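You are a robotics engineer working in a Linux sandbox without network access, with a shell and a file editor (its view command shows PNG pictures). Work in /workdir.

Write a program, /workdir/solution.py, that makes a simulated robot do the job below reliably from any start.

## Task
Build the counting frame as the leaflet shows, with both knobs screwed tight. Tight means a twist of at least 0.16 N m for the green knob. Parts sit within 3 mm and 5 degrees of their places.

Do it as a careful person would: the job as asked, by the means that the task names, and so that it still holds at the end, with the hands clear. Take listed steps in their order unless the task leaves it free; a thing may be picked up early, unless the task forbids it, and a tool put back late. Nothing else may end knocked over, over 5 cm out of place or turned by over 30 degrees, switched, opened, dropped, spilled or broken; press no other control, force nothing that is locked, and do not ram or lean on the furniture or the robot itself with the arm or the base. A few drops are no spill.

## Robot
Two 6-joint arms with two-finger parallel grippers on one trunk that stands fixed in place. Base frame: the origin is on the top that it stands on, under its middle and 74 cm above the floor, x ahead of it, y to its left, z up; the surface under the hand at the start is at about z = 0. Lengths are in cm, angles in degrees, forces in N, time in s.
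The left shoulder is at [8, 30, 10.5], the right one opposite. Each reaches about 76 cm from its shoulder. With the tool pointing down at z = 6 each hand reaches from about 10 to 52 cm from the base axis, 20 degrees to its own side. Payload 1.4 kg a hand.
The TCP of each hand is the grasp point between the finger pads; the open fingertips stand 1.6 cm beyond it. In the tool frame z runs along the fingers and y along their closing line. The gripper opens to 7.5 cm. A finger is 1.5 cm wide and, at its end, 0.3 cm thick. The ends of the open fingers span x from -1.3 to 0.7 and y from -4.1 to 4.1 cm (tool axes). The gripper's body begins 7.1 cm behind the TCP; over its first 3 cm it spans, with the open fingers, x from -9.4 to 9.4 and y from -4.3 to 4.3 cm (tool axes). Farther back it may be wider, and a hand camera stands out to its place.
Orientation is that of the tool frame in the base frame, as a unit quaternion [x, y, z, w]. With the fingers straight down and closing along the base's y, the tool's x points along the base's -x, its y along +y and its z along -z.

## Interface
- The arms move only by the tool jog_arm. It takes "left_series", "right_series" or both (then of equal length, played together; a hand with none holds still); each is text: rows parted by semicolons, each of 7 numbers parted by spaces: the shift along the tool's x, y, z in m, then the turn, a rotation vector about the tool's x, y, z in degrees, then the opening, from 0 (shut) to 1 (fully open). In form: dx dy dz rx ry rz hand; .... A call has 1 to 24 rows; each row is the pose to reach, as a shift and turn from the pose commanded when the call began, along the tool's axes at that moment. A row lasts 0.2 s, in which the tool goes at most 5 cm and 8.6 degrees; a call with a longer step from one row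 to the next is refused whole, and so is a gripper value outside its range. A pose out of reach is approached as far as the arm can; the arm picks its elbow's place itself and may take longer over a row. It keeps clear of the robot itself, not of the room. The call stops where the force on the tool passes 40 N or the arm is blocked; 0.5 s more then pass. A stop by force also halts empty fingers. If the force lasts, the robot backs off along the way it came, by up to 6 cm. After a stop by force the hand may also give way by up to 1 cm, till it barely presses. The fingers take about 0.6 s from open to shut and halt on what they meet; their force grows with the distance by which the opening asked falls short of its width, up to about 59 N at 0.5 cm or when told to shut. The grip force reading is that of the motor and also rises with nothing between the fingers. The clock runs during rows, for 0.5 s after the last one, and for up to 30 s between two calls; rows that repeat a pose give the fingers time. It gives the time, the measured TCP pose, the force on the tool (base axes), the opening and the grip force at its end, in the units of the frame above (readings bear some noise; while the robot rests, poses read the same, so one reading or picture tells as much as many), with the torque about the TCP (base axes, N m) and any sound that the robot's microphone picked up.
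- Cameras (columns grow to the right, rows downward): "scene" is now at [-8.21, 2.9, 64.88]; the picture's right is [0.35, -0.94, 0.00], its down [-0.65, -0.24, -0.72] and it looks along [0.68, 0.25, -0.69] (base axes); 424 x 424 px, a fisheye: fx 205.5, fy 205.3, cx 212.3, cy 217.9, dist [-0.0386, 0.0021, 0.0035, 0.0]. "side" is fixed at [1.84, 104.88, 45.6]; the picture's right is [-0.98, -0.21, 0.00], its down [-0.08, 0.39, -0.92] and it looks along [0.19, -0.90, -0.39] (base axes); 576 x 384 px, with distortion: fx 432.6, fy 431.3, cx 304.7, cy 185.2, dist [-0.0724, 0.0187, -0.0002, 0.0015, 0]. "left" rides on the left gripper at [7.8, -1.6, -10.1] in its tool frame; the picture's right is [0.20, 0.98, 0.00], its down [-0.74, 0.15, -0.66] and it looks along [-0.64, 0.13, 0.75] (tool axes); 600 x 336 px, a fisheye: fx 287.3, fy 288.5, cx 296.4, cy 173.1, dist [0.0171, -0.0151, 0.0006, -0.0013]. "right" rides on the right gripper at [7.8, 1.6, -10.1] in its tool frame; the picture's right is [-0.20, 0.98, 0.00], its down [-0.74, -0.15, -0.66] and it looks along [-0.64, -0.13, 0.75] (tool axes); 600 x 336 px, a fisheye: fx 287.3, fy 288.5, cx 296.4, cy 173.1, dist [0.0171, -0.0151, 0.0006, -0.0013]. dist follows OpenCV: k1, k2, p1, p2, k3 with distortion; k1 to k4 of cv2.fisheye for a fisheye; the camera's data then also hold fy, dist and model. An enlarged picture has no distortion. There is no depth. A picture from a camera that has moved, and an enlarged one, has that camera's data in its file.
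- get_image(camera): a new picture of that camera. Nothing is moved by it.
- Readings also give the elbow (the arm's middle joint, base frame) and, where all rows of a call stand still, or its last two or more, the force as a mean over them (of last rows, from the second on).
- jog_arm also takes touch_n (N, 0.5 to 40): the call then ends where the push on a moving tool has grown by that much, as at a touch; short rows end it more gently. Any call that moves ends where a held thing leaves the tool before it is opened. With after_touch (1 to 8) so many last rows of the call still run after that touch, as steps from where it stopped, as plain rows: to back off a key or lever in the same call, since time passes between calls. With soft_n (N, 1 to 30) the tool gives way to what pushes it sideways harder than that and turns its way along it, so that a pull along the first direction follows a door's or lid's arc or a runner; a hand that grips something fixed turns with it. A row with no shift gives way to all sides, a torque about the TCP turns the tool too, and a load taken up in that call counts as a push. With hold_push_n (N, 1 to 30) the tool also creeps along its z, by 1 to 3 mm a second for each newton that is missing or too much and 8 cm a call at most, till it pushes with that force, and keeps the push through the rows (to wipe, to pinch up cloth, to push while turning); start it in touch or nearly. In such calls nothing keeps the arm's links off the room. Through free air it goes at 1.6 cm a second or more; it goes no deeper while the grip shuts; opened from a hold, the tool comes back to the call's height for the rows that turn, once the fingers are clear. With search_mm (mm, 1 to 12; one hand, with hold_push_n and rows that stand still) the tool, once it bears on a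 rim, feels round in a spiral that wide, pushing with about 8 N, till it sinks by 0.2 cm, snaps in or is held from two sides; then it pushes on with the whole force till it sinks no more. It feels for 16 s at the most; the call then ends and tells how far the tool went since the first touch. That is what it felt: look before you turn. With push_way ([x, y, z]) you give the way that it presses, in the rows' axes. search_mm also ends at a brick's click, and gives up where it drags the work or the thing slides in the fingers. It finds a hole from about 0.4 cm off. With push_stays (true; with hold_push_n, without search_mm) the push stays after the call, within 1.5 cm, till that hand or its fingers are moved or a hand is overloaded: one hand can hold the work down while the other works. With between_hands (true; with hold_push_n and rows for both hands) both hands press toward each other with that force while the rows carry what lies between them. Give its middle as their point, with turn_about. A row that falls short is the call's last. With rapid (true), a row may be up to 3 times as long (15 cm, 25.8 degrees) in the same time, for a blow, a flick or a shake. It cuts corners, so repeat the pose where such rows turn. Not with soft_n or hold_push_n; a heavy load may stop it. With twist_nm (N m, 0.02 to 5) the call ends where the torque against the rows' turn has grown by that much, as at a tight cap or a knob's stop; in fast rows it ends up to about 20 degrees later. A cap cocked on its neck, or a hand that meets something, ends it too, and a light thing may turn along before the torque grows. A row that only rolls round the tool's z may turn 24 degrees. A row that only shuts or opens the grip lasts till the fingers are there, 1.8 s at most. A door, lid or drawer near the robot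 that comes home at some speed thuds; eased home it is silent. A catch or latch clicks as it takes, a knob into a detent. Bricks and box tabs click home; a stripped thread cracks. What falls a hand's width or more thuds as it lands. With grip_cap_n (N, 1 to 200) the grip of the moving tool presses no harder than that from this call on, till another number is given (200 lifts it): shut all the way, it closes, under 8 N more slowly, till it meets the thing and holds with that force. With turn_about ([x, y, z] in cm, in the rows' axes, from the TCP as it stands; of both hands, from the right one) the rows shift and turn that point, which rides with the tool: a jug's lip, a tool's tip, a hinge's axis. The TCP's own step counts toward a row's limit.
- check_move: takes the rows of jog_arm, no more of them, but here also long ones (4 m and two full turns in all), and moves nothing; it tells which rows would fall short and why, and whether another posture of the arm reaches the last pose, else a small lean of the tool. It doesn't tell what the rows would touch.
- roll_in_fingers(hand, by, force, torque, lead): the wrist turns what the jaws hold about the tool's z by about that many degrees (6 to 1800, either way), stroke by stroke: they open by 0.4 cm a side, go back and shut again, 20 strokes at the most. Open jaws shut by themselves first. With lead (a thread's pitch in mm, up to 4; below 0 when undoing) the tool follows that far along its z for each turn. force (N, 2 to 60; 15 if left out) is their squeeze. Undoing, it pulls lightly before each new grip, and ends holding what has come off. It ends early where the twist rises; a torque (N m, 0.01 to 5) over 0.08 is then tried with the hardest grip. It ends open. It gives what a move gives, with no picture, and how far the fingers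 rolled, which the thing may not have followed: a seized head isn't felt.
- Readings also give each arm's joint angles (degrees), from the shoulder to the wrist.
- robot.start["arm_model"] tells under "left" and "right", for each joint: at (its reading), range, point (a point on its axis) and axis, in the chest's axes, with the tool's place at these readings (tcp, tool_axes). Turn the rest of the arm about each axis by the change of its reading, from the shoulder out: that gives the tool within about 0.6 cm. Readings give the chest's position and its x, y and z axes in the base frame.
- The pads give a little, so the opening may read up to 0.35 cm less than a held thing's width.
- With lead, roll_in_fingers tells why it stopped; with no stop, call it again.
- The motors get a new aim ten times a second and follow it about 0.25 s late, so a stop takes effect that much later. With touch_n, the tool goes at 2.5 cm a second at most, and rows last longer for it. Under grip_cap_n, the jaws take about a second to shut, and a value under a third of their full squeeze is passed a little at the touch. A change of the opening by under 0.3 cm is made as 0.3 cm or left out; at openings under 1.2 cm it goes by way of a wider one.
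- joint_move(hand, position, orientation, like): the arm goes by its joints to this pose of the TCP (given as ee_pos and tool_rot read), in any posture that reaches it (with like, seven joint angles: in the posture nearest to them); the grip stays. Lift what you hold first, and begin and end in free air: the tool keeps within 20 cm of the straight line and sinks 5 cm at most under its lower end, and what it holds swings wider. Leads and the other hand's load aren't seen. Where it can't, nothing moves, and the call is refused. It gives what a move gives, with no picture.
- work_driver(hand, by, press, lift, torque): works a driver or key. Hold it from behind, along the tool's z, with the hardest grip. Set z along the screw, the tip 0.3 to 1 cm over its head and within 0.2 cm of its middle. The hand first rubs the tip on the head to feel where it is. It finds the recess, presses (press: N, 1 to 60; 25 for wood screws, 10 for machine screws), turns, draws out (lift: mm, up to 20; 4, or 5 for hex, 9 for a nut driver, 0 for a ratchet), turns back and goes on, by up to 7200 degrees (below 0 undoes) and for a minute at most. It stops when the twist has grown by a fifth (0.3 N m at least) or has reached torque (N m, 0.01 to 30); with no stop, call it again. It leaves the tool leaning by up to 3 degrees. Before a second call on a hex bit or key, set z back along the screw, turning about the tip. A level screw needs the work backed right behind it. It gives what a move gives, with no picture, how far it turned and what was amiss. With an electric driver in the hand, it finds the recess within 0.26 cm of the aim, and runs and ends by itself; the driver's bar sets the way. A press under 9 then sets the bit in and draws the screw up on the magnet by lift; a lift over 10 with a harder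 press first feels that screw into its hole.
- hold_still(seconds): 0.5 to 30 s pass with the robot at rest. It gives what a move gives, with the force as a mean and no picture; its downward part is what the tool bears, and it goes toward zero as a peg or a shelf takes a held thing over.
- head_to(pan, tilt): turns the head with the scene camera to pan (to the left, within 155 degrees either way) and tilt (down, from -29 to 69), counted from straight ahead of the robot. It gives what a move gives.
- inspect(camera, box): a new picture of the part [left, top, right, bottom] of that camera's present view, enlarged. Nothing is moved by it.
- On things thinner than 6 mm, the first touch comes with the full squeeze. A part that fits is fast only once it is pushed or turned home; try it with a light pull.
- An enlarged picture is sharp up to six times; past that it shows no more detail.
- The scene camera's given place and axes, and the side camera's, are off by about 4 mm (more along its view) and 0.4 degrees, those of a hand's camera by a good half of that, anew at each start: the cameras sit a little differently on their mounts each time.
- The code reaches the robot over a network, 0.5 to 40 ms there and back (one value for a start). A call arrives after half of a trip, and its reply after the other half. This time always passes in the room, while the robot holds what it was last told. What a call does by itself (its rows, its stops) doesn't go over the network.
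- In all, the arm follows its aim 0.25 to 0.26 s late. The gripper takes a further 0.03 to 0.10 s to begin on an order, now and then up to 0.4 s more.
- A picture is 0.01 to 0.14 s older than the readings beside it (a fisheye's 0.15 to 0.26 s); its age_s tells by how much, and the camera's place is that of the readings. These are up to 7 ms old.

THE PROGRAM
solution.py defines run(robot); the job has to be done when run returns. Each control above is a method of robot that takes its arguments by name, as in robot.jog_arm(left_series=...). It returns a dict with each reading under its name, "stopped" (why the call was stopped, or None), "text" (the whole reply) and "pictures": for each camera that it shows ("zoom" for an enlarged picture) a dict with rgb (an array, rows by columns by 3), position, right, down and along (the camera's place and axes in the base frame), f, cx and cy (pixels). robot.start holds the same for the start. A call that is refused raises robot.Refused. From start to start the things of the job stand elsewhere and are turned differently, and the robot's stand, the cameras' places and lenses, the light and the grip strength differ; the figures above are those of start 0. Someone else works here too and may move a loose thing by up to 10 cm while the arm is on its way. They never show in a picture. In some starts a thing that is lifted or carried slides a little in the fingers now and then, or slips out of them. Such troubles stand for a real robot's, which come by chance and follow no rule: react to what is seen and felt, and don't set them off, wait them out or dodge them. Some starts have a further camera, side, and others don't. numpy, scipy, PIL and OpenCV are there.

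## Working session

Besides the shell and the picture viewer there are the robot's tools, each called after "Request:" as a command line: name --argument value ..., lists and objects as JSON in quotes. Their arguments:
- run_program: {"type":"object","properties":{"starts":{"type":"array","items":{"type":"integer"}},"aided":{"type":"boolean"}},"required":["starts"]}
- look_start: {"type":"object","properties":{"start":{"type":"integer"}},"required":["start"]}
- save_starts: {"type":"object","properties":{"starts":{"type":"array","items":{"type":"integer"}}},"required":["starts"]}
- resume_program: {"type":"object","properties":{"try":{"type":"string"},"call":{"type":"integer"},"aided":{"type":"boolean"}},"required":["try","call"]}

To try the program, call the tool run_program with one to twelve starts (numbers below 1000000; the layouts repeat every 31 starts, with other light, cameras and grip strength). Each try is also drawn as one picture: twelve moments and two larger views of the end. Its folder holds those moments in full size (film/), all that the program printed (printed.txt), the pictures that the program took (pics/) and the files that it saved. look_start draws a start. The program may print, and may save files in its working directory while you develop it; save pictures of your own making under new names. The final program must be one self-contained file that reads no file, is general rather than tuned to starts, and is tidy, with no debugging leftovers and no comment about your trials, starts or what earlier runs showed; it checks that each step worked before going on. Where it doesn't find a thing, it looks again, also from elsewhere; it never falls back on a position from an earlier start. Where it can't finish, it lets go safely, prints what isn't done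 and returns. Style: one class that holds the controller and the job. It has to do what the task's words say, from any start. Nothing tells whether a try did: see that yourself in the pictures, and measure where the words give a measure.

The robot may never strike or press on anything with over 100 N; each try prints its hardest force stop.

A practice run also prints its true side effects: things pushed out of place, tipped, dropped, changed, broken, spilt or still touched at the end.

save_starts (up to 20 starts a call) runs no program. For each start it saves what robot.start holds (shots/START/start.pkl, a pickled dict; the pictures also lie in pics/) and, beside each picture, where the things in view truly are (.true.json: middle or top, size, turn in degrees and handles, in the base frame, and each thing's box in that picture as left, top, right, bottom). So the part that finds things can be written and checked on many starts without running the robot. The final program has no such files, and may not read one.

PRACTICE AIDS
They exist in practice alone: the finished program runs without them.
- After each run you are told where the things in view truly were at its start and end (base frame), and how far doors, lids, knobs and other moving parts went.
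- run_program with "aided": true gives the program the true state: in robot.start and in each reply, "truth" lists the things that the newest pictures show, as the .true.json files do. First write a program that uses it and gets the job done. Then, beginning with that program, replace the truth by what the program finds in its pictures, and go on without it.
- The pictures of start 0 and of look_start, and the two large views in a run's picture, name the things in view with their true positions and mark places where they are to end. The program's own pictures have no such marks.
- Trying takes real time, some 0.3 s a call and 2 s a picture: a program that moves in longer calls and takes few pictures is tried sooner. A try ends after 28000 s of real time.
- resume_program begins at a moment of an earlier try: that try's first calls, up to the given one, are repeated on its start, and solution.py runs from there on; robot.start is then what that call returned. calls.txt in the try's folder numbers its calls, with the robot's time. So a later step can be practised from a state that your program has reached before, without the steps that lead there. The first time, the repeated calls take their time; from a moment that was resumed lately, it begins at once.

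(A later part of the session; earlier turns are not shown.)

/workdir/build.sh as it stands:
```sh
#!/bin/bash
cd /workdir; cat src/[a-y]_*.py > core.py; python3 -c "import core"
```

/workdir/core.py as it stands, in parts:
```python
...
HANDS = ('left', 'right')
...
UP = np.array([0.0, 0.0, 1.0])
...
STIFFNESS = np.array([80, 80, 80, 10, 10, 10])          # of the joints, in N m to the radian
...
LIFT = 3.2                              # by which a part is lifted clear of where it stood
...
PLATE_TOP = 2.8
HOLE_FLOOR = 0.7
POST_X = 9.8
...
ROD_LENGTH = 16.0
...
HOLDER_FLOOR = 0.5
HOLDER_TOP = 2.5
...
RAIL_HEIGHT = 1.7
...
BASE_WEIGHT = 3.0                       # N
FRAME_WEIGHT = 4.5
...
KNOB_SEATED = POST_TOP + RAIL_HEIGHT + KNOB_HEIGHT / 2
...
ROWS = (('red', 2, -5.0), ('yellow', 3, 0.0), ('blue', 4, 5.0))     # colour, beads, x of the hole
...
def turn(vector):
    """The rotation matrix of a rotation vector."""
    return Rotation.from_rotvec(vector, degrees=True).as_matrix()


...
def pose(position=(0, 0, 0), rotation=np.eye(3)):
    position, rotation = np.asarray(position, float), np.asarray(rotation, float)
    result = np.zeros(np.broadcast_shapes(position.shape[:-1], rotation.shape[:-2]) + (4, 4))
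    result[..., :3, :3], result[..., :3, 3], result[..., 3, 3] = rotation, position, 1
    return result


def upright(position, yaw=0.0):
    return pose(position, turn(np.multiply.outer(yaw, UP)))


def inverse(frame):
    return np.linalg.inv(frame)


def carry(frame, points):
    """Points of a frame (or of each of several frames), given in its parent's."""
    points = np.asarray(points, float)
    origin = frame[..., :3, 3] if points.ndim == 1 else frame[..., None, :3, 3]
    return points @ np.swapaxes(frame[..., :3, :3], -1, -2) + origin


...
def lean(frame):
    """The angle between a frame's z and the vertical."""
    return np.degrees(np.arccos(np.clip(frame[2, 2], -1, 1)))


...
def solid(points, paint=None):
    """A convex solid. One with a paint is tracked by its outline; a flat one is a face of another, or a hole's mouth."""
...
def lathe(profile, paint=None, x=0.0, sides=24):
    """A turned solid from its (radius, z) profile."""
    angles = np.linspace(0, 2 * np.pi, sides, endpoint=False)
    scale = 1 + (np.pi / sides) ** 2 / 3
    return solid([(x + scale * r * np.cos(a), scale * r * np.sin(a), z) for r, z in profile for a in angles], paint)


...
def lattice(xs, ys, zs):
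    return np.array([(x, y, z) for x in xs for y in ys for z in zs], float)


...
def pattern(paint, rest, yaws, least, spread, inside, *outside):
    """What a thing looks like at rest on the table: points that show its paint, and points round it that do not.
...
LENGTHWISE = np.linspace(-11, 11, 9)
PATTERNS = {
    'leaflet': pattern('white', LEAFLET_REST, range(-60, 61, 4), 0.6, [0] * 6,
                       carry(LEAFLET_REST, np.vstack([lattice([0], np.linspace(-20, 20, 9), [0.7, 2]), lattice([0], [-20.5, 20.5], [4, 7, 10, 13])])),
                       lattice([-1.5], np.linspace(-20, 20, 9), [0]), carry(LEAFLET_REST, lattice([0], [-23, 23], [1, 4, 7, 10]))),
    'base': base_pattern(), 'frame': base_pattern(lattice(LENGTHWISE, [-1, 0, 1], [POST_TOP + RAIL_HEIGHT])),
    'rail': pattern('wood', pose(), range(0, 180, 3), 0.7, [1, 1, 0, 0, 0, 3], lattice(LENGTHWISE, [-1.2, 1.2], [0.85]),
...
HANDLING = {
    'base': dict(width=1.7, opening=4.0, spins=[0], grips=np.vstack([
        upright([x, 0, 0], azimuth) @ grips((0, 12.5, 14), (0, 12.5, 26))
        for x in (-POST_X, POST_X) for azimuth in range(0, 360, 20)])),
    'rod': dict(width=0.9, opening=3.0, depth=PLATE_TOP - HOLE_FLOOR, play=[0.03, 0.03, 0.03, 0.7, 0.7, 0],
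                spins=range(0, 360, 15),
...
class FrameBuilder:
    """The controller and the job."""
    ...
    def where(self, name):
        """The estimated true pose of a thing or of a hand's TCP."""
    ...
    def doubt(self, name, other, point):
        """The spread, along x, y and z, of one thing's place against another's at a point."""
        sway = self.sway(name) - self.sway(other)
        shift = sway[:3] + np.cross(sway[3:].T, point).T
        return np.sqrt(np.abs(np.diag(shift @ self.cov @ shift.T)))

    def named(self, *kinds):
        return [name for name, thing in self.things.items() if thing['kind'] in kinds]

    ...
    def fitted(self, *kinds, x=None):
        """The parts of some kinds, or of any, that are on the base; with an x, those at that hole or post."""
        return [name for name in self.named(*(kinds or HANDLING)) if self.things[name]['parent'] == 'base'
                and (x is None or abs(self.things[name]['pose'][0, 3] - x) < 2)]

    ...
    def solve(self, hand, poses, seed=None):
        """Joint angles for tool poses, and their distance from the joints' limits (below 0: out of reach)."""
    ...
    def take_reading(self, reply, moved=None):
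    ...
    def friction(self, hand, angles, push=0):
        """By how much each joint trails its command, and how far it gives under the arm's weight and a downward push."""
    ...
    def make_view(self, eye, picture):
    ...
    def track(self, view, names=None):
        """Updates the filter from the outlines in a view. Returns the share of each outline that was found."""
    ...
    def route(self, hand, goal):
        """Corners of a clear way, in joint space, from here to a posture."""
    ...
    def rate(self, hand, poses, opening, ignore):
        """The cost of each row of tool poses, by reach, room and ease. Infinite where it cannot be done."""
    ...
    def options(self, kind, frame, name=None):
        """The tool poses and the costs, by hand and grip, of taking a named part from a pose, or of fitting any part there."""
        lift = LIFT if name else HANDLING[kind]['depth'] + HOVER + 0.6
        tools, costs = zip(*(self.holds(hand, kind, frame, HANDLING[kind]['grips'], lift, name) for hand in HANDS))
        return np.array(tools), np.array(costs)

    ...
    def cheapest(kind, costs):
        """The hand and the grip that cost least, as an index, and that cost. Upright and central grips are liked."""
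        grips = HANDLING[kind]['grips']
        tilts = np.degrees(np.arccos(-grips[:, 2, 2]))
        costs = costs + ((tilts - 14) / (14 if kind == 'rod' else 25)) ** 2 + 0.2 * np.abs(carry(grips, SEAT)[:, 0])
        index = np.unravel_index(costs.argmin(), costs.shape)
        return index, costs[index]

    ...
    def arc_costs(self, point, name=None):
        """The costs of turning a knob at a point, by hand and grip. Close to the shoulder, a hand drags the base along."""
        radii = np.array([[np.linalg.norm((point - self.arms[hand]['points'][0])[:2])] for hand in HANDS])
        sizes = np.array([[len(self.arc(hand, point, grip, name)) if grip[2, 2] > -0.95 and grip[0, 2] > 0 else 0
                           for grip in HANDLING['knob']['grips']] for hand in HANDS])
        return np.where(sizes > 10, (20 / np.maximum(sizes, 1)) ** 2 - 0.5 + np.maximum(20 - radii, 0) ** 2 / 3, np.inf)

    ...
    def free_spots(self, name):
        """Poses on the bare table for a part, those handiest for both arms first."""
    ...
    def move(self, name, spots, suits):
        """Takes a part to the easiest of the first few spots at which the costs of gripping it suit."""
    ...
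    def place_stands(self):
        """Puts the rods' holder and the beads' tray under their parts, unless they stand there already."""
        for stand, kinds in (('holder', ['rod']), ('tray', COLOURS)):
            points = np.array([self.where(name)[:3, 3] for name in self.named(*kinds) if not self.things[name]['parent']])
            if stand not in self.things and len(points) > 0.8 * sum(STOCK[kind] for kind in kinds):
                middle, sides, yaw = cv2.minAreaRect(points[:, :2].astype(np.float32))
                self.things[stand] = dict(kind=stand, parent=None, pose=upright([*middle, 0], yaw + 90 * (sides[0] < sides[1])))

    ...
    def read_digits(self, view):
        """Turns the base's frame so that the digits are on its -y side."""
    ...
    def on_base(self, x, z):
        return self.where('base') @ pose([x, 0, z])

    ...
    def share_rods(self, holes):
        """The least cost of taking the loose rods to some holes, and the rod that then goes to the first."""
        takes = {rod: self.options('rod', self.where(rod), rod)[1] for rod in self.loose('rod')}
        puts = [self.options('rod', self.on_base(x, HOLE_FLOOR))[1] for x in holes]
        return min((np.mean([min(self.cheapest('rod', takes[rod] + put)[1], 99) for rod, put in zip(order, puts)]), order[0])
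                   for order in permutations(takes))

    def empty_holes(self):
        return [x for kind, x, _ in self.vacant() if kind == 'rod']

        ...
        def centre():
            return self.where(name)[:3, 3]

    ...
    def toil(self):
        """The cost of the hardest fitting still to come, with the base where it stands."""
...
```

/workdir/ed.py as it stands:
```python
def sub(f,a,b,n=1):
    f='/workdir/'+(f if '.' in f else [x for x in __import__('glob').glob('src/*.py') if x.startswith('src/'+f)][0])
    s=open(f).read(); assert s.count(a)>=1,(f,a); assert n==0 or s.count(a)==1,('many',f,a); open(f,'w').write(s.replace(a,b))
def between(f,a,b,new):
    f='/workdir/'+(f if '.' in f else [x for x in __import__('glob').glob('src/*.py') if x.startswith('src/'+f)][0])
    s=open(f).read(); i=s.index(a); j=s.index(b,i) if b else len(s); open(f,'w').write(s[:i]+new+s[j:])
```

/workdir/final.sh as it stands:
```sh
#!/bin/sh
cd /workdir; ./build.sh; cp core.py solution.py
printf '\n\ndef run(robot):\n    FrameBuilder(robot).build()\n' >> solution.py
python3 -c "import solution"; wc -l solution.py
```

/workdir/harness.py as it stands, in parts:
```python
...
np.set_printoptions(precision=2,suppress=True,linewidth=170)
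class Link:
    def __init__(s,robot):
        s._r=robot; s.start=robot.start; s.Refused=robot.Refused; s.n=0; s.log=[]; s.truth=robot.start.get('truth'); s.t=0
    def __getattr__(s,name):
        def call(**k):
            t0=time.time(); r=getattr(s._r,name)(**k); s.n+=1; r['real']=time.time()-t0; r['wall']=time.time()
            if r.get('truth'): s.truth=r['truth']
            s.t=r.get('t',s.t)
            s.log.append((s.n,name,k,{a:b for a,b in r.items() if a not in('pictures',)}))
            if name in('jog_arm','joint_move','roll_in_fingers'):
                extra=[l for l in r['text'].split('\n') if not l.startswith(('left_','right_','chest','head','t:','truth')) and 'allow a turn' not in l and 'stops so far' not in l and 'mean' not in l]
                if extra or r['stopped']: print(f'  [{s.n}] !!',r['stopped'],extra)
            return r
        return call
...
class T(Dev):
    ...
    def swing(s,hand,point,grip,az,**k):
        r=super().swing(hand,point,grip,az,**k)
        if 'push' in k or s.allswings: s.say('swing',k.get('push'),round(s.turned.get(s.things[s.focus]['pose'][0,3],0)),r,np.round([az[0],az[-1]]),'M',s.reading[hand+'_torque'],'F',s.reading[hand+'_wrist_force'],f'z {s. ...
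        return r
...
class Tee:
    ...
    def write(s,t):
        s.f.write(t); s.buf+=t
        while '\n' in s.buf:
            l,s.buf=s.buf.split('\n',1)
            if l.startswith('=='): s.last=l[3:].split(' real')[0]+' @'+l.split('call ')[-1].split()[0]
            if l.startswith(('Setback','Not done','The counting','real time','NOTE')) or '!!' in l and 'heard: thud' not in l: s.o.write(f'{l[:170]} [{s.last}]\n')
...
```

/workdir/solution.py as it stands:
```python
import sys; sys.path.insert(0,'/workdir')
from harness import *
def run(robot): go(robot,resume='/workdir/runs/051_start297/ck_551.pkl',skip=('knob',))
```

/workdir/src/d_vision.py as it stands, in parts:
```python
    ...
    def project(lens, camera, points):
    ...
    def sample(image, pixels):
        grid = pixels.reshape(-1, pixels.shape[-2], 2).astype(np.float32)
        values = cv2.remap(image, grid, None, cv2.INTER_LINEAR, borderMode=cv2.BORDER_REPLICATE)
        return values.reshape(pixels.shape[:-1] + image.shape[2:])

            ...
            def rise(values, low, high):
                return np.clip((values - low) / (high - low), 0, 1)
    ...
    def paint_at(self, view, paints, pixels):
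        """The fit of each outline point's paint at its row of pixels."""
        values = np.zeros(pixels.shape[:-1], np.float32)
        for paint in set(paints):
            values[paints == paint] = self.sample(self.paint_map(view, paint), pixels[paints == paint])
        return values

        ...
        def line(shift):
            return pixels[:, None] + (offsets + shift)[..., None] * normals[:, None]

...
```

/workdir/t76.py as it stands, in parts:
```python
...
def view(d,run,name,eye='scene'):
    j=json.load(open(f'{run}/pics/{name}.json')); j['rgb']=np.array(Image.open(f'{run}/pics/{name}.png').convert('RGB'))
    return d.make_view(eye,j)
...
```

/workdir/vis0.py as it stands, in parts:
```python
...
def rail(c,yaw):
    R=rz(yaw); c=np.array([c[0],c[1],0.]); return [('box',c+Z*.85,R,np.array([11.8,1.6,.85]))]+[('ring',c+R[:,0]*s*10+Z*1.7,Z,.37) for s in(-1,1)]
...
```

```bash
cd /workdir && sed -n 66,228p src/a_head.py; awk 'length>120 {print FILENAME":"FNR": "length}' src/*.py | wc -l
```

```text
COLOURS = ('red', 'yellow', 'blue')
LACQUERS = COLOURS + ('green',)
PLACES = ([('rod', x, HOLE_FLOOR) for _, _, x in ROWS]               # kind, x and z, in the leaflet's order
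          + [(colour, x, PLATE_TOP + (i + 0.5) * BEAD_HEIGHT) for colour, count, x in ROWS for i in range(count)]
          + [('rail', 0.0, POST_TOP)] + [('knob', x, KNOB_STARTED) for x in (-POST_X, POST_X)])


def unit(v):
    v = np.asarray(v, float)
    return v / (np.linalg.norm(v, axis=-1, keepdims=True) + 1e-12)


def turn(vector):
    """The rotation matrix of a rotation vector."""
    return Rotation.from_rotvec(vector, degrees=True).as_matrix()


def turn_vector(matrix):
    return Rotation.from_matrix(matrix).as_rotvec(degrees=True)


def pose(position=(0, 0, 0), rotation=np.eye(3)):
    position, rotation = np.asarray(position, float), np.asarray(rotation, float)
    result = np.zeros(np.broadcast_shapes(position.shape[:-1], rotation.shape[:-2]) + (4, 4))
    result[..., :3, :3], result[..., :3, 3], result[..., 3, 3] = rotation, position, 1
    return result


def upright(position, yaw=0.0):
    return pose(position, turn(np.multiply.outer(yaw, UP)))


def inverse(frame):
    return np.linalg.inv(frame)


def carry(frame, points):
    """Points of a frame (or of each of several frames), given in its parent's."""
    points = np.asarray(points, float)
    origin = frame[..., :3, 3] if points.ndim == 1 else frame[..., None, :3, 3]
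    return points @ np.swapaxes(frame[..., :3, :3], -1, -2) + origin


def heading(vector):
    return np.degrees(np.arctan2(vector[..., 1], vector[..., 0]))


def lean(frame):
    """The angle between a frame's z and the vertical."""
    return np.degrees(np.arccos(np.clip(frame[2, 2], -1, 1)))


def twists(frame):
    """The twists, as columns, of unit shifts along and unit turns about a frame's axes."""
    axes = frame[:3, :3]
    rate = np.radians(axes)
    return np.block([[axes, np.cross(frame[:3, 3], rate.T).T], [np.zeros((3, 3)), rate]])


def tool_rotation(azimuth, tilt):
    """Fingers down, then tilted outward toward the azimuth; they close on a level line."""
    azimuth, tilt = np.broadcast_arrays(azimuth, tilt)
    angles = np.stack([azimuth, -tilt], -1)
    return Rotation.from_euler('ZY', angles, degrees=True).as_matrix() @ np.diag([-1.0, 1.0, -1.0])


def solid(points, paint=None):
    """A convex solid. One with a paint is tracked by its outline; a flat one is a face of another, or a hole's mouth."""
    points = np.array(points, float)
    planes = np.unique(ConvexHull(points).equations.round(4), axis=0)
    low, high = points.min(0), points.max(0)
    return dict(points=points, planes=planes, paint=paint, middle=(low + high) / 2, half=(high - low) / 2,
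                flat=high[2] - low[2] < 0.05)


def block(half_x, half_y, foot, top, paint=None):
    return solid([(x, y, z) for x in (-half_x, half_x) for y in (-half_y, half_y) for z in (foot, top)], paint)


def lathe(profile, paint=None, x=0.0, sides=24):
    """A turned solid from its (radius, z) profile."""
    angles = np.linspace(0, 2 * np.pi, sides, endpoint=False)
    scale = 1 + (np.pi / sides) ** 2 / 3
    return solid([(x + scale * r * np.cos(a), scale * r * np.sin(a), z) for r, z in profile for a in angles], paint)


def finger(side):
    """A finger as two convex pieces, with its pad in the plane y = 0."""
    cuts = ((1.6, -0.65, 0.45, 0.0, 0.28), (-1.3, -2.9, 0.7, 0.04, 0.65),
            (-4.3, -5.2, 0.93, 0.1, 1.9), (-7.0, -7.3, 1.1, 0.15, 2.4))     # z, x range, y range
    rings = [[(x, side * y, z) for x in (x0, x1) for y in (y0, y1)] for z, x0, x1, y0, y1 in cuts]
    return [solid(rings[0] + rings[1], 'dark'), solid(rings[1] + rings[2] + rings[3])]


def bead(paint):
    angles = np.linspace(-1, 1, 13) * np.arcsin(BEAD_HEIGHT / 2 / BEAD_RADIUS)
    return [lathe(BEAD_RADIUS * np.column_stack([np.cos(angles), np.sin(angles)]), paint)]


SHAPES = {
    'base': [block(11.8, 4.0, foot, PLATE_TOP, 'wood') for foot in (0, PLATE_TOP - 0.02)]
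    + [lathe([(0.9, PLATE_TOP), (0.9, POST_TOP - 0.12), (0.78, POST_TOP)], 'wood', x) for x in (-POST_X, POST_X)]
    + [lathe([(0.29, POST_TOP), (0.29, STUD_TOP - 0.08), (0.22, STUD_TOP)], 'steel', x) for x in (-POST_X, POST_X)]
    + [lathe([(0.55, PLATE_TOP - 0.12), (0.55, PLATE_TOP - 0.1)], 'hole', x) for _, _, x in ROWS],
    'rod': [lathe([(0.35, 0), (0.5, 0.15), (0.5, ROD_LENGTH - 0.15), (0.35, ROD_LENGTH)], 'wood')],
    'standing rod': [lathe([(0.5, HOLDER_TOP - HOLDER_FLOOR + 0.1), (0.5, ROD_LENGTH - 0.15), (0.35, ROD_LENGTH)], 'wood')],
    'rail on edge': [block(11.8, RAIL_HEIGHT / 2, foot, RAIL_WIDTH, 'wood') for foot in (0, RAIL_WIDTH - 0.02)],
    'rail': [block(11.8, RAIL_WIDTH / 2, foot, RAIL_HEIGHT, 'wood') for foot in (0, RAIL_HEIGHT - 0.02)]
    + [lathe([(0.36, RAIL_HEIGHT - 0.12), (0.36, RAIL_HEIGHT - 0.1)], 'hole', x) for x in (-POST_X, POST_X)],
    'knob': [lathe([(0.88, -1.2), (1.25, -0.72), (1.37, 0.2), (1.23, 0.78), (0.77, 1.16), (0.3, 1.22)], 'green')],
    'red': bead('red'), 'yellow': bead('yellow'), 'blue': bead('blue'),
    'holder': [block(7.0, 3.3, 0, HOLDER_TOP)],
    'tray': [block(11.25, 11.25, 0, TRAY_FLOOR)],
    'leaflet': [block(1.0, 22.0, 0, 31)],
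    'finger+': finger(1), 'finger-': finger(-1),
    'palm': [solid([(x, y, z) for x in (-9, 0) for y in (-4.5, 4.5) for z in (-10, -6.9)])],
    'footing': [block(4.9, 4.9, 0, 9.2)]        # the room that the mast's foot and the arms' feet claim
    + [solid([(x, side * y, z) for x in (1.5, 10.4) for y in (18, 42) for z in (0, 6.7)]) for side in (-1, 1)],
    'mount': [],
}


def lattice(xs, ys, zs):
    return np.array([(x, y, z) for x in xs for y in ys for z in zs], float)


def circle(radius, z, count):
    angles = np.linspace(0, 2 * np.pi, count, endpoint=False)
    return np.column_stack([radius * np.cos(angles), radius * np.sin(angles), np.full(count, z)])


def pattern(paint, rest, yaws, least, spread, inside, *outside):
    """What a thing looks like at rest on the table: points that show its paint, and points round it that do not.

    A find counts from the least fit on, and has the given spread.
    """
    outside = np.vstack(outside)
    weights = np.append(np.full(len(inside), 1 / len(inside)), np.full(len(outside), -1 / len(outside)))
    return dict(paint=paint, rest=rest, yaws=yaws, least=least, spread=spread,
                points=np.vstack([inside, outside]), weights=weights)


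def ball_pattern(paint, radius, height):
    return pattern(paint, pose(height * UP), [0], 0.5, [1, 1, 0, 0, 0, 0],
                   np.vstack([circle(0.75 * radius, height, 12), circle(0.45 * radius, height, 6)]),
                   circle(1.7 * radius, height, 12))


def base_pattern(*fitted):
    return pattern('wood', pose(), range(0, 180, 4), 0.3, [1, 1, 0, 0, 0, 3],
                   np.vstack([lattice(LENGTHWISE, [-3.5, 0, 3.5], [1.4]), lattice([-POST_X, POST_X], [0], [8, 11, 14]), *fitted]),
                   lattice(LENGTHWISE, [-5.8, 5.8], [1.4]), lattice([-13.6, 13.6], [-3, -1, 1, 3], [1.4]))


LEAFLET_REST = pose(rotation=turn([0, 30, 0]))
LENGTHWISE = np.linspace(-11, 11, 9)
PATTERNS = {
    'leaflet': pattern('white', LEAFLET_REST, range(-60, 61, 4), 0.6, [0] * 6,
                       carry(LEAFLET_REST, np.vstack([lattice([0], np.linspace(-20, 20, 9), [0.7, 2]), lattice([0], [-20.5, 20.5], [4, 7, 10, 13])])),
                       lattice([-1.5], np.linspace(-20, 20, 9), [0]), carry(LEAFLET_REST, lattice([0], [-23, 23], [1, 4, 7, 10]))),
    'base': base_pattern(), 'frame': base_pattern(lattice(LENGTHWISE, [-1, 0, 1], [POST_TOP + RAIL_HEIGHT])),
    'rail': pattern('wood', pose(), range(0, 180, 3), 0.7, [1, 1, 0, 0, 0, 3], lattice(LENGTHWISE, [-1.2, 1.2], [0.85]),
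                    lattice(LENGTHWISE, [-2.9, 2.9], [0.85]), lattice([-13.1, 13.1], [-1, 0, 1], [0.85])),
45
```

```bash
cd /workdir && awk 'length>124 {print FILENAME":"FNR": "$0}' src/*.py; python3 -m pyflakes core.py 2>&1 | head
```

```text
src/a_head.py:216:                    np.vstack([lattice(LENGTHWISE, [-3.5, 0, 3.5], [1.4]), lattice([-POST_X, POST_X], [0], [8, 11, 14]), *fitted]),
src/a_head.py:224:                        carry(LEAFLET_REST, np.vstack([lattice([0], np.linspace(-20, 20, 9), [0.7, 2]), lattice([0], [-20.5, 20.5], [4, 7, 10, 13])])),
src/a_head.py:225:                        lattice([-1.5], np.linspace(-20, 20, 9), [0]), carry(LEAFLET_REST, lattice([0], [-23, 23], [1, 4, 7, 10]))),
src/a_head.py:253:                 grips=grips((0, 14, 14), (0, 12.5, 8), (0, 12.5, 14), (0, 12.5, 20), (0, 11, 26), (0, 14, 26), (0, 12.5, 35))),
src/a_head.py:257:         upright([0, 0, 0], azimuth) @ grips(*[(x, 2.5, tilt) for x in (0, -5, 5) for tilt in (14, 27)]) for azimuth in (0, 180)])),
src/c_motion.py:134:         commands[:, 1] = arm['angles'][1] + sag[1] + np.sign(change) * lag[1] + np.linspace(0, change, len(commands) + 1)[1:]
src/d_vision.py:77:                 'wood': lambda: rise(green, 0.0, 0.07) * rise(green, 0.38, 0.24) * rise(warm - np.maximum(green, 0.1), -0.02, 0.09),
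src/d_vision.py:331:                     if name == moved or support[name][0] < 0.3 or support[name][1] < 20 or self.things[name]['kind'] == 'rod']
src/e_plan.py:9:         for first, second, count, radius in ((0, 0, 1, 3.5), (1, 1, 1, 5.8), (1, 2, 8, 3.8), (2, 3, 8, 3.6), (3, 4, 3, 3.8)):
src/f_handle.py:31:         """The tool poses and the costs, by hand and grip, of taking a named part from a pose, or of fitting any part there."""
src/f_handle.py:175:         tool = pose(foot, turn(0.7 * np.degrees(np.cross(frame[:3, 2], UP))) @ frame[:3, :3]) @ inverse(self.things[name]['pose'])
src/f_handle.py:279:         self.move(names[i], self.free_spots(names[i]), lambda costs: self.cheapest(kind, costs + put_costs)[1] < put_costs.min() + 3)
src/g_survey.py:182:                 self.things[stand] = dict(kind=stand, parent=None, pose=upright([*middle, 0], yaw + 90 * (sides[0] < sides[1])))
src/g_survey.py:208:             patches = [lattice(x + np.linspace(-0.6, 0.6, 9), side * np.linspace(2.1, 3.3, 9), [PLATE_TOP + 0.1]) for _, _, x in ROWS]
src/h_job.py:24:         return min((np.mean([min(self.cheapest('rod', takes[rod] + put)[1], 99) for rod, put in zip(order, puts)]), order[0])
src/h_job.py:79:         patches = sockets[:, None] + lattice(np.linspace(-1.2, 1.2, 13), [near * RAIL_HEIGHT / 2], np.linspace(-0.6, 0.6, 7))
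src/h_job.py:201:                 yield self.cheapest('knob', self.arc_costs(self.on_base(x, KNOB_SEATED)[:3, 3], *self.fitted('knob', x=x)))[1]
src/h_job.py:253:         height, weight = (1.0, BASE_WEIGHT) if handle == 'base' else (1.5, FRAME_WEIGHT) if len(self.fitted('knob')) == 2 else (0, 0)
python3.13: No module named pyflakes
```

```bash
cd /workdir && cp core.py /tmp/core_before.py && awk 'length>120 {print FILENAME":"FNR": "$0}' src/*.py; python3 - <<'EOF'
import ast,re
src=open('/workdir/core.py').read(); t=ast.parse(src)
names=[]
for n in t.body:
    if isinstance(n,ast.FunctionDef): names.append(n.name)
    elif isinstance(n,ast.Assign): names+= [x.id for x in n.targets if isinstance(x,ast.Name)]
    elif isinstance(n,ast.ClassDef): names+=[m.name for m in n.body if isinstance(m,ast.FunctionDef)]
used=[x.id for x in ast.walk(t) if isinstance(x,ast.Name) and isinstance(x.ctx,ast.Load)]+[x.attr for x in ast.walk(t) if isinstance(x,ast.Attribute)]
print('unused',[n for n in names if n not in used])
EOF
```

```text
src/a_head.py:26: DELAY = np.array([0, 0, 0, 0.42, 0.42, 0.42])           # the rows by which the wrist's joints follow later than the others
src/a_head.py:30: LOOKOUTS = np.array([[-70, -25, 35, 45, 60, -105], [70, 35, 95, 76, 120, 105]])       # the range of postures to look from
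src/a_head.py:133:     """A convex solid. One with a paint is tracked by its outline; a flat one is a face of another, or a hole's mouth."""
src/a_head.py:171:     'standing rod': [lathe([(0.5, HOLDER_TOP - HOLDER_FLOOR + 0.1), (0.5, ROD_LENGTH - 0.15), (0.35, ROD_LENGTH)], 'wood')],
src/a_head.py:216:                    np.vstack([lattice(LENGTHWISE, [-3.5, 0, 3.5], [1.4]), lattice([-POST_X, POST_X], [0], [8, 11, 14]), *fitted]),
src/a_head.py:224:                        carry(LEAFLET_REST, np.vstack([lattice([0], np.linspace(-20, 20, 9), [0.7, 2]), lattice([0], [-20.5, 20.5], [4, 7, 10, 13])])),
src/a_head.py:225:                        lattice([-1.5], np.linspace(-20, 20, 9), [0]), carry(LEAFLET_REST, lattice([0], [-23, 23], [1, 4, 7, 10]))),
src/a_head.py:253:                 grips=grips((0, 14, 14), (0, 12.5, 8), (0, 12.5, 14), (0, 12.5, 20), (0, 11, 26), (0, 14, 26), (0, 12.5, 35))),
src/a_head.py:257:         upright([0, 0, 0], azimuth) @ grips(*[(x, 2.5, tilt) for x in (0, -5, 5) for tilt in (14, 27)]) for azimuth in (0, 180)])),
src/c_motion.py:60:         position, orientation, angles = (self.reading[f'{hand}_{key}'] for key in ('ee_pos', 'tool_rot', 'joint angles'))
src/c_motion.py:61:         self.take_reading(self.robot.joint_move(hand=hand, position=position, orientation=orientation, like=angles), hand)
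src/c_motion.py:70:         """By how much each joint trails its command, and how far it gives under the arm's weight and a downward push."""
src/c_motion.py:76:                 np.array([0, -0.01 * reach, -0.2, 0, -0.05, 0]) + self.arms[hand]['trim'] + np.degrees(torques / STIFFNESS))
src/c_motion.py:134:         commands[:, 1] = arm['angles'][1] + sag[1] + np.sign(change) * lag[1] + np.linspace(0, change, len(commands) + 1)[1:]
src/d_vision.py:77:                 'wood': lambda: rise(green, 0.0, 0.07) * rise(green, 0.38, 0.24) * rise(warm - np.maximum(green, 0.1), -0.02, 0.09),
src/d_vision.py:211:             fit = self.paint_at(view, edge['paints'], shifted - step) - self.paint_at(view, edge['paints'], shifted + step)
src/d_vision.py:228:         strength = 1.35 * np.linalg.norm(change, axis=2) / (self.sample(view['soft'], line(0)).mean((1, 2))[:, None] + 20)
src/d_vision.py:232:         inside = np.max([self.paint_at(view, edge['paints'], line(-depth)) for depth in (2, 2 + rim / 2, 3 + rim)], axis=0)
src/d_vision.py:283:         Returns the thing that has moved, if any, and for each thing its support in all views and its least belief in one.
src/d_vision.py:304:                 score -= max(others[0] - others[-1] - 10, 0) / 100     # it gains nothing by taking over the edges behind it
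src/d_vision.py:331:                     if name == moved or support[name][0] < 0.3 or support[name][1] < 20 or self.things[name]['kind'] == 'rod']
src/e_plan.py:9:         for first, second, count, radius in ((0, 0, 1, 3.5), (1, 1, 1, 5.8), (1, 2, 8, 3.8), (2, 3, 8, 3.6), (3, 4, 3, 3.8)):
src/e_plan.py:101:             nodes += list(np.clip(self.solve(hand, raised, end)[0], arm['low'] + arm['bias'], arm['high'] + arm['bias']))
src/f_handle.py:31:         """The tool poses and the costs, by hand and grip, of taking a named part from a pose, or of fitting any part there."""
src/f_handle.py:54:         """The costs of turning a knob at a point, by hand and grip. Close to the shoulder, a hand drags the base along."""
src/f_handle.py:87:         """Lines the hand up over a tool pose, so that the shoulder alone will lower it there, or till it has sunk that low.
src/f_handle.py:175:         tool = pose(foot, turn(0.7 * np.degrees(np.cross(frame[:3, 2], UP))) @ frame[:3, :3]) @ inverse(self.things[name]['pose'])
src/f_handle.py:196:         """The tool pose that gives the held part a pose; the part may turn about its z to suit the planned tool pose."""
src/f_handle.py:279:         self.move(names[i], self.free_spots(names[i]), lambda costs: self.cheapest(kind, costs + put_costs)[1] < put_costs.min() + 3)
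src/g_survey.py:179:             points = np.array([self.where(name)[:3, 3] for name in self.named(*kinds) if not self.things[name]['parent']])
src/g_survey.py:182:                 self.things[stand] = dict(kind=stand, parent=None, pose=upright([*middle, 0], yaw + 90 * (sides[0] < sides[1])))
src/g_survey.py:208:             patches = [lattice(x + np.linspace(-0.6, 0.6, 9), side * np.linspace(2.1, 3.3, 9), [PLATE_TOP + 0.1]) for _, _, x in ROWS]
src/h_job.py:24:         return min((np.mean([min(self.cheapest('rod', takes[rod] + put)[1], 99) for rod, put in zip(order, puts)]), order[0])
src/h_job.py:50:         """Tells whether the loose rail looks, to the head, as if it stood on its edge. If so, it is entered like that."""
src/h_job.py:79:         patches = sockets[:, None] + lattice(np.linspace(-1.2, 1.2, 13), [near * RAIL_HEIGHT / 2], np.linspace(-0.6, 0.6, 7))
src/h_job.py:80:         levels = self.sample(view['level'], self.project(view, self.where('scene eye'), carry(self.where('rail'), patches)))
src/h_job.py:130:         The hand bears down, so that the table holds the base, and toward the knob's home, so that it does not creep off.
src/h_job.py:163:             self.swing(hand, centre(), grip, np.linspace(azimuth, goal, int(abs(goal - azimuth) / 7.5) + 2)[1:], ease=True)
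src/h_job.py:201:                 yield self.cheapest('knob', self.arc_costs(self.on_base(x, KNOB_SEATED)[:3, 3], *self.fitted('knob', x=x)))[1]
src/h_job.py:206:                     yield self.cheapest(colour, self.options(colour, self.on_base(x, HOLE_FLOOR + ROD_LENGTH - 0.4))[1])[1]
src/h_job.py:218:         """Poses on a way for the base to a nearby place that suits the arms, with the hand and the grip to take it there.
src/h_job.py:239:                 costs = np.array([self.rate(hand, rows, HANDLING[handle]['opening'], ('base', handle)) for hand in HANDS])
src/h_job.py:249:         """Carries the base through some poses by a post or by its rail. A rail that no knobs hold yet can only slide it."""
src/h_job.py:253:         height, weight = (1.0, BASE_WEIGHT) if handle == 'base' else (1.5, FRAME_WEIGHT) if len(self.fitted('knob')) == 2 else (0, 0)
src/h_job.py:278:         for goal in (pose(LIFT * UP) @ self.where(hand), self.where(hand) @ pose([0, 0, -3]))[::1 if arm['held'] else -1]:
unused ['HOLDER_PITCH', 'lean', '__init__', 'doubt', 'build']
```

```bash
cd /workdir && cp -r src /tmp/src_backup_1030 && cat > /tmp/e.py <<'EOF'
from ed import sub
# unused
sub('a','HOLDER_PITCH = 4.5\n','')
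sub('a','''def lean(frame):
    """The angle between a frame's z and the vertical."""
    return np.degrees(np.arccos(np.clip(frame[2, 2], -1, 1)))


''','')
sub('b','''    def doubt(self, name, other, point):
        """The spread, along x, y and z, of one thing's place against another's at a point."""
        sway = self.sway(name) - self.sway(other)
        shift = sway[:3] + np.cross(sway[3:].T, point).T
        return np.sqrt(np.abs(np.diag(shift @ self.cov @ shift.T)))

''','')
# long lines
sub('a',"# the rows by which the wrist's joints follow later than the others","# the rows by which the wrist follows later than the arm")
sub('a',"105]])       # the range of postures to look from","105]])     # the range of postures to look from")
sub('a','''"""A convex solid. One with a paint is tracked by its outline; a flat one is a face of another, or a hole's mouth."""''',
        '''"""A convex solid. One with a paint is tracked by its outline; a flat one is another's face or a hole's mouth."""''')
sub('a',"""    'standing rod': [lathe([(0.5, HOLDER_TOP - HOLDER_FLOOR + 0.1), (0.5, ROD_LENGTH - 0.15), (0.35, ROD_LENGTH)], 'wood')],""",
"""    'standing rod': [lathe([(0.5, HOLDER_TOP - HOLDER_FLOOR + 0.1), (0.5, ROD_LENGTH - 0.15), (0.35, ROD_LENGTH)],
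                           'wood')],""")
sub('a',"""    return pattern('wood', pose(), range(0, 180, 4), 0.3, [1, 1, 0, 0, 0, 3],
                   np.vstack([lattice(LENGTHWISE, [-3.5, 0, 3.5], [1.4]), lattice([-POST_X, POST_X], [0], [8, 11, 14]), *fitted]),
""","""    plate, posts = lattice(LENGTHWISE, [-3.5, 0, 3.5], [1.4]), lattice([-POST_X, POST_X], [0], [8, 11, 14])
    return pattern('wood', pose(), range(0, 180, 4), 0.3, [1, 1, 0, 0, 0, 3], np.vstack([plate, posts, *fitted]),
""")
sub('a',"""np.vstack([lattice([0], np.linspace(-20, 20, 9), [0.7, 2]), lattice([0], [-20.5, 20.5], [4, 7, 10, 13])])),
                       lattice([-1.5], np.linspace(-20, 20, 9), [0]), carry(""","""np.vstack([lattice([0], np.linspace(-20, 20, 9), [0.7, 2]),
                                                      lattice([0], [-20.5, 20.5], [4, 7, 10, 13])])),
                       lattice([-1.5], np.linspace(-20, 20, 9), [0]),
                       carry(""")
sub('a',"""(0, 12.5, 14), (0, 12.5, 20), (0, 11, 26), (0, 14, 26), (0, 12.5, 35))),""","""(0, 12.5, 14), (0, 12.5, 20),
                            (0, 11, 26), (0, 14, 26), (0, 12.5, 35))),""")
sub('a',"""for tilt in (14, 27)]) for azimuth in (0, 180)])),""","""for tilt in (14, 27)])
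        for azimuth in (0, 180)])),""")
sub('c',"""        position, orientation, angles = (self.reading[f'{hand}_{key}'] for key in ('ee_pos', 'tool_rot', 'joint angles'))
        self.take_reading(self.robot.joint_move(hand=hand, position=position, orientation=orientation, like=angles), hand)
""","""        reply = self.robot.joint_move(hand=hand, position=self.reading[hand + '_ee_pos'],
                                      orientation=self.reading[hand + '_tool_rot'],
                                      like=self.reading[hand + '_joint angles'])
        self.take_reading(reply, hand)
""")
sub('c','''"""By how much each joint trails its command, and how far it gives under the arm's weight and a downward push."""''',
        '''"""How far each joint trails its command, and how far it gives under the arm's weight and a downward push."""''')
sub('c',"""        return (np.array([0.41, 0.43 + 0.042 * abs(reach), 0.94, 0.93, 0.82, 0.76]),
                np.array([0, -0.01 * reach, -0.2, 0, -0.05, 0]) + self.arms[hand]['trim'] + np.degrees(torques / STIFFNESS))
""","""        lag = np.array([0.41, 0.43 + 0.042 * abs(reach), 0.94, 0.93, 0.82, 0.76])
        sag = np.array([0, -0.01 * reach, -0.2, 0, -0.05, 0]) + self.arms[hand]['trim']
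        return lag, sag + np.degrees(torques / STIFFNESS)
""")
sub('c',"""        commands[:, 1] = arm['angles'][1] + sag[1] + np.sign(change) * lag[1] + np.linspace(0, change, len(commands) + 1)[1:]
""","""        start = arm['angles'][1] + sag[1] + np.sign(change) * lag[1]
        commands[:, 1] = start + np.linspace(0, change, len(commands) + 1)[1:]
""")
sub('d',"""lambda: rise(green, 0.0, 0.07) * rise(green, 0.38, 0.24) * rise(warm - np.maximum(green, 0.1), -0.02, 0.09),""",
"""lambda: (rise(green, 0.0, 0.07) * rise(green, 0.38, 0.24)
                                 * rise(warm - np.maximum(green, 0.1), -0.02, 0.09)),""")
sub('d',"""            fit = self.paint_at(view, edge['paints'], shifted - step) - self.paint_at(view, edge['paints'], shifted + step)
            score = 60 * fit.mean(0) - 0.5 * np.sum(tries ** 2, axis=1)
""","""            inside, outside = (self.paint_at(view, edge['paints'], shifted + side * step) for side in (-1, 1))
            score = 60 * (inside - outside).mean(0) - 0.5 * np.sum(tries ** 2, axis=1)
""")
sub('d',"""        strength = 1.35 * np.linalg.norm(change, axis=2) / (self.sample(view['soft'], line(0)).mean((1, 2))[:, None] + 20)
""","""        brightness = self.sample(view['soft'], line(0)).mean((1, 2))[:, None]
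        strength = 1.35 * np.linalg.norm(change, axis=2) / (brightness + 20)
""")
sub('d',"""        inside = np.max([self.paint_at(view, edge['paints'], line(-depth)) for depth in (2, 2 + rim / 2, 3 + rim)], axis=0)
""","""        depths = (2, 2 + rim / 2, 3 + rim)
        inside = np.max([self.paint_at(view, edge['paints'], line(-depth)) for depth in depths], axis=0)
""")
sub('d',"Returns the thing that has moved, if any, and for each thing its support in all views and its least belief in one.",
        "Returns the thing that has moved, if any, and each thing's support in all views and its least belief in one.")
sub('d',"""            if hand in HANDS:
                score -= max(others[0] - others[-1] - 10, 0) / 100     # it gains nothing by taking over the edges behind it
""","""            if hand in HANDS:       # a held part gains nothing by taking over the edges behind it
                score -= max(others[0] - others[-1] - 10, 0) / 100
""")
sub('d',"""        doubtful = [name for name in names
                    if name == moved or support[name][0] < 0.3 or support[name][1] < 20 or self.things[name]['kind'] == 'rod']
""","""        doubtful = [name for name in names if name == moved or self.things[name]['kind'] == 'rod'
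                    or support[name][0] < 0.3 or support[name][1] < 20]
""")
sub('e',"""        for first, second, count, radius in ((0, 0, 1, 3.5), (1, 1, 1, 5.8), (1, 2, 8, 3.8), (2, 3, 8, 3.6), (3, 4, 3, 3.8)):
""","""        for first, second, count, radius in LIMBS:
""")
sub('a',"MAST = np","LIMBS = ((0, 0, 1, 3.5), (1, 1, 1, 5.8), (1, 2, 8, 3.8), (2, 3, 8, 3.6), (3, 4, 3, 3.8))    # joints, balls, radius\nMAST = np")
sub('e',"""        nodes, lifts = [start, goal], (3, 6, 10, 14, 18)
""","""        nodes, lifts = [start, goal], (3, 6, 10, 14, 18)
        low, high = arm['low'] + arm['bias'], arm['high'] + arm['bias']
""")
sub('e',"np.clip(self.solve(hand, raised, end)[0], arm['low'] + arm['bias'], arm['high'] + arm['bias'])","np.clip(self.solve(hand, raised, end)[0], low, high)")
sub('e',"np.clip(extra, arm['low'] + arm['bias'], arm['high'] + arm['bias'])","np.clip(extra, low, high)")
sub('f','''"""The tool poses and the costs, by hand and grip, of taking a named part from a pose, or of fitting any part there."""''',
        '''"""Tool poses and costs, by hand and grip, for taking a named part from a pose or for fitting any part there."""''')
sub('f','''"""The costs of turning a knob at a point, by hand and grip. Close to the shoulder, a hand drags the base along."""''',
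        '''"""The costs of turning a knob at a point, by hand and grip. Near its shoulder, a hand drags the base along."""''')
sub('f','Lines the hand up over a tool pose, so that the shoulder alone will lower it there, or till it has sunk that low.',
        'Lines the hand up over a tool pose, so that the shoulder alone will lower it there, unless it sinks there.')
sub('f',"""        tool = pose(foot, turn(0.7 * np.degrees(np.cross(frame[:3, 2], UP))) @ frame[:3, :3]) @ inverse(self.things[name]['pose'])
""","""        righting = turn(0.7 * np.degrees(np.cross(frame[:3, 2], UP)))
        tool = pose(foot, righting @ frame[:3, :3]) @ inverse(self.things[name]['pose'])
""")
sub('f','The tool pose that gives the held part a pose; the part may turn about its z to suit the planned tool pose.',
        'The tool pose that gives the held part a pose; the part may turn about its z to suit a planned tool pose.')
sub('f',"""        self.move(names[i], self.free_spots(names[i]), lambda costs: self.cheapest(kind, costs + put_costs)[1] < put_costs.min() + 3)
""","""        self.move(names[i], self.free_spots(names[i]),
                  lambda costs: self.cheapest(kind, costs + put_costs)[1] < put_costs.min() + 3)
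""")
sub('g',"""            points = np.array([self.where(name)[:3, 3] for name in self.named(*kinds) if not self.things[name]['parent']])
""","""            standing = [name for name in self.named(*kinds) if not self.things[name]['parent']]
            points = np.array([self.where(name)[:3, 3] for name in standing])
""")
sub('g',"""                self.things[stand] = dict(kind=stand, parent=None, pose=upright([*middle, 0], yaw + 90 * (sides[0] < sides[1])))
""","""                frame = upright([*middle, 0], yaw + 90 * (sides[0] < sides[1]))
                self.things[stand] = dict(kind=stand, parent=None, pose=frame)
""")
sub('g',"""[PLATE_TOP + 0.1]) for _, _, x in ROWS]""","""[PLATE_TOP + 0.1])
                       for _, _, x in ROWS]""")
sub('h',"""        return min((np.mean([min(self.cheapest('rod', takes[rod] + put)[1], 99) for rod, put in zip(order, puts)]), order[0])
                   for order in permutations(takes))
""","""
        def cost(order):
            return np.mean([min(self.cheapest('rod', takes[rod] + put)[1], 99) for rod, put in zip(order, puts)])

        return min((cost(order), order[0]) for order in permutations(takes))
""")
sub('h','Tells whether the loose rail looks, to the head, as if it stood on its edge. If so, it is entered like that.',
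        'Tells whether the head sees the loose rail standing on its edge. If so, it is entered like that.')
sub('h',"""        patches = sockets[:, None] + lattice(np.linspace(-1.2, 1.2, 13), [near * RAIL_HEIGHT / 2], np.linspace(-0.6, 0.6, 7))
        levels = self.sample(view['level'], self.project(view, self.where('scene eye'), carry(self.where('rail'), patches)))
""","""        patch = lattice(np.linspace(-1.2, 1.2, 13), [near * RAIL_HEIGHT / 2], np.linspace(-0.6, 0.6, 7))
        points = carry(self.where('rail'), sockets[:, None] + patch)
        levels = self.sample(view['level'], self.project(view, self.where('scene eye'), points))
""")
sub('h',"The hand bears down, so that the table holds the base, and toward the knob's home, so that it does not creep off.",
        "The hand bears down, so that the table holds the base, and toward the knob's home, lest the base creep off.")
sub('h',"""            self.swing(hand, centre(), grip, np.linspace(azimuth, goal, int(abs(goal - azimuth) / 7.5) + 2)[1:], ease=True)
""","""            way = np.linspace(azimuth, goal, int(abs(goal - azimuth) / 7.5) + 2)[1:]
            self.swing(hand, centre(), grip, way, ease=True)
""")
sub('h',"""                yield self.cheapest('knob', self.arc_costs(self.on_base(x, KNOB_SEATED)[:3, 3], *self.fitted('knob', x=x)))[1]
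""","""                point = self.on_base(x, KNOB_SEATED)[:3, 3]
                yield self.cheapest('knob', self.arc_costs(point, *self.fitted('knob', x=x)))[1]
""")
sub('h',"""                    yield self.cheapest(colour, self.options(colour, self.on_base(x, HOLE_FLOOR + ROD_LENGTH - 0.4))[1])[1]
""","""                    threaded = self.on_base(x, HOLE_FLOOR + ROD_LENGTH - 0.4)
                    yield self.cheapest(colour, self.options(colour, threaded)[1])[1]
""")
sub('h','Poses on a way for the base to a nearby place that suits the arms, with the hand and the grip to take it there.',
        'A way for the base to a nearby place that suits the arms, with the hand and the grip to take it there.')
sub('h','There are none if its present place will do, or if no better one is found.','There is none if its present place will do, or if no better one is found.')
sub('h',"""                costs = np.array([self.rate(hand, rows, HANDLING[handle]['opening'], ('base', handle)) for hand in HANDS])
""","""                opening = HANDLING[handle]['opening']
                costs = np.array([self.rate(hand, rows, opening, ('base', handle)) for hand in HANDS])
""")
sub('h','Carries the base through some poses by a post or by its rail. A rail that no knobs hold yet can only slide it.',
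        'Carries the base through some poses by a post or by its rail. A rail without its knobs can only slide it.')
sub('h',"""        height, weight = (1.0, BASE_WEIGHT) if handle == 'base' else (1.5, FRAME_WEIGHT) if len(self.fitted('knob')) == 2 else (0, 0)
""","""        if handle == 'base':
            height, weight = 1.0, BASE_WEIGHT
        else:
            height, weight = (1.5, FRAME_WEIGHT) if len(self.fitted('knob')) == 2 else (0, 0)
""")
sub('h',"""        for goal in (pose(LIFT * UP) @ self.where(hand), self.where(hand) @ pose([0, 0, -3]))[::1 if arm['held'] else -1]:
""","""        up, back = pose(LIFT * UP) @ self.where(hand), self.where(hand) @ pose([0, 0, -3])
        for goal in (up, back) if arm['held'] else (back, up):
""")
EOF
PYTHONPATH=. python3 /tmp/e.py && ./build.sh && awk 'length>120 {print FILENAME":"FNR": "length": "$0}' src/*.py; grep -n "doubt(\|HOLDER_PITCH" harness.py
python3 - <<'EOF'
s=open('/workdir/harness.py').read()
if 'def lean' not in s:
    s=s.replace("class Link:","def lean(frame): return np.degrees(np.arccos(np.clip(frame[2,2],-1,1)))\nclass Link:",1); open('/workdir/harness.py','w').write(s)
EOF
```

```text
(no output)
```

```bash
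cd /workdir && cat > t79.py <<'EOF'
import sys,pickle,json,numpy as np
sys.path.insert(0,'/tmp'); import core_before as A, core as B
from PIL import Image
for k in A.PATTERNS:
    for f in ('points','weights'): assert np.array_equal(A.PATTERNS[k][f],B.PATTERNS[k][f])
for k in A.HANDLING: assert np.array_equal(A.HANDLING[k]['grips'],B.HANDLING[k]['grips'])
def load(M,run,ck):
    d=M.FrameBuilder.__new__(M.FrameBuilder); s=pickle.load(open(f'{run}/ck_{ck}.pkl','rb')); s.pop('_n'); d.__dict__.update(s); return d
def view(d,run,name,eye='scene'):
    j=json.load(open(f'{run}/pics/{name}.json')); j['rgb']=np.array(Image.open(f'{run}/pics/{name}.png').convert('RGB')); return d.make_view(eye,j)
out=[]
for M in (A,B):
    r=[]; d=load(M,'runs/051_start297',37)
    r.append(d.share_rods(d.empty_holes())); r.append(d.toil()); r.append(np.array(d.friction('left',d.arms['left']['angles'],3)).tolist())
    r.append(np.array(d.route('right',np.array([0,10,100,60,90,0.]))).tolist())
    d=load(M,'runs/051_start297',729); v=view(d,'runs/051_start297','738_zoom'); r.append(sorted(d.track(v).items()))
    del d.things['tray'],d.things['holder']; d.place_stands(); d.read_digits(v); r.append(d.where('base').tolist())
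    out.append(r)
for a,b in zip(*out): print(a==b, str(a)[:100])
EOF
python3 t79.py; ./final.sh; diff /tmp/core_before.py core.py | grep -c '^[<>]'; tail -20 solution.py
```

```text
True (np.float64(0.8790941610126405), 'rod 2')
True 2.039966311560827
True [[0.41, 1.174302991631968, 0.94, 0.93, 0.82, 0.76], [-0.0029747604583996406, 0.588706695730797, 0.42
True [[-139.99673210156314, 14.874896188198095, 61.94227813806056, 80.00670406261366, 90.03469241834233, 
True []
True [[0.9805434835877379, -0.1963020040489331, -1.8178606992836057e-16, 23.059959596510787], [0.19630200
2079 solution.py
149
        try:
            for hand in HANDS:
                self.calibrate(hand)
            self.work()
        finally:
            self.finish()

    def finish(self):
        """Lets go of what is still held, takes the hands away and tells how the job stands."""
        for hand, arm in self.arms.items():
            self.attempt(self.withdraw, hand)
            if arm['held']:
                self.attempt(self.put_back, hand)
            self.attempt(self.park, hand)
        left = [description for description, *_ in self.steps_left()]
        print('Not done: ' + ', '.join(left) + '.' if left else 'The counting frame is built.')


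def run(robot):
    FrameBuilder(robot).build()
```

```bash
cd /workdir && sed -i 's/738_zoom/737_scene/' t79.py && python3 t79.py | tail -2 && cp solution.py candidate_054.py
```

```text
True [('base', (0.5220833537284532, 99)), ('blue 1', (0.002081260431237982, 4)), ('blue 2', (0.4264060554
True [[-0.9805364382714431, 0.19633719266088176, -1.8257716045622057e-16, 23.061640272507155], [-0.196337
```

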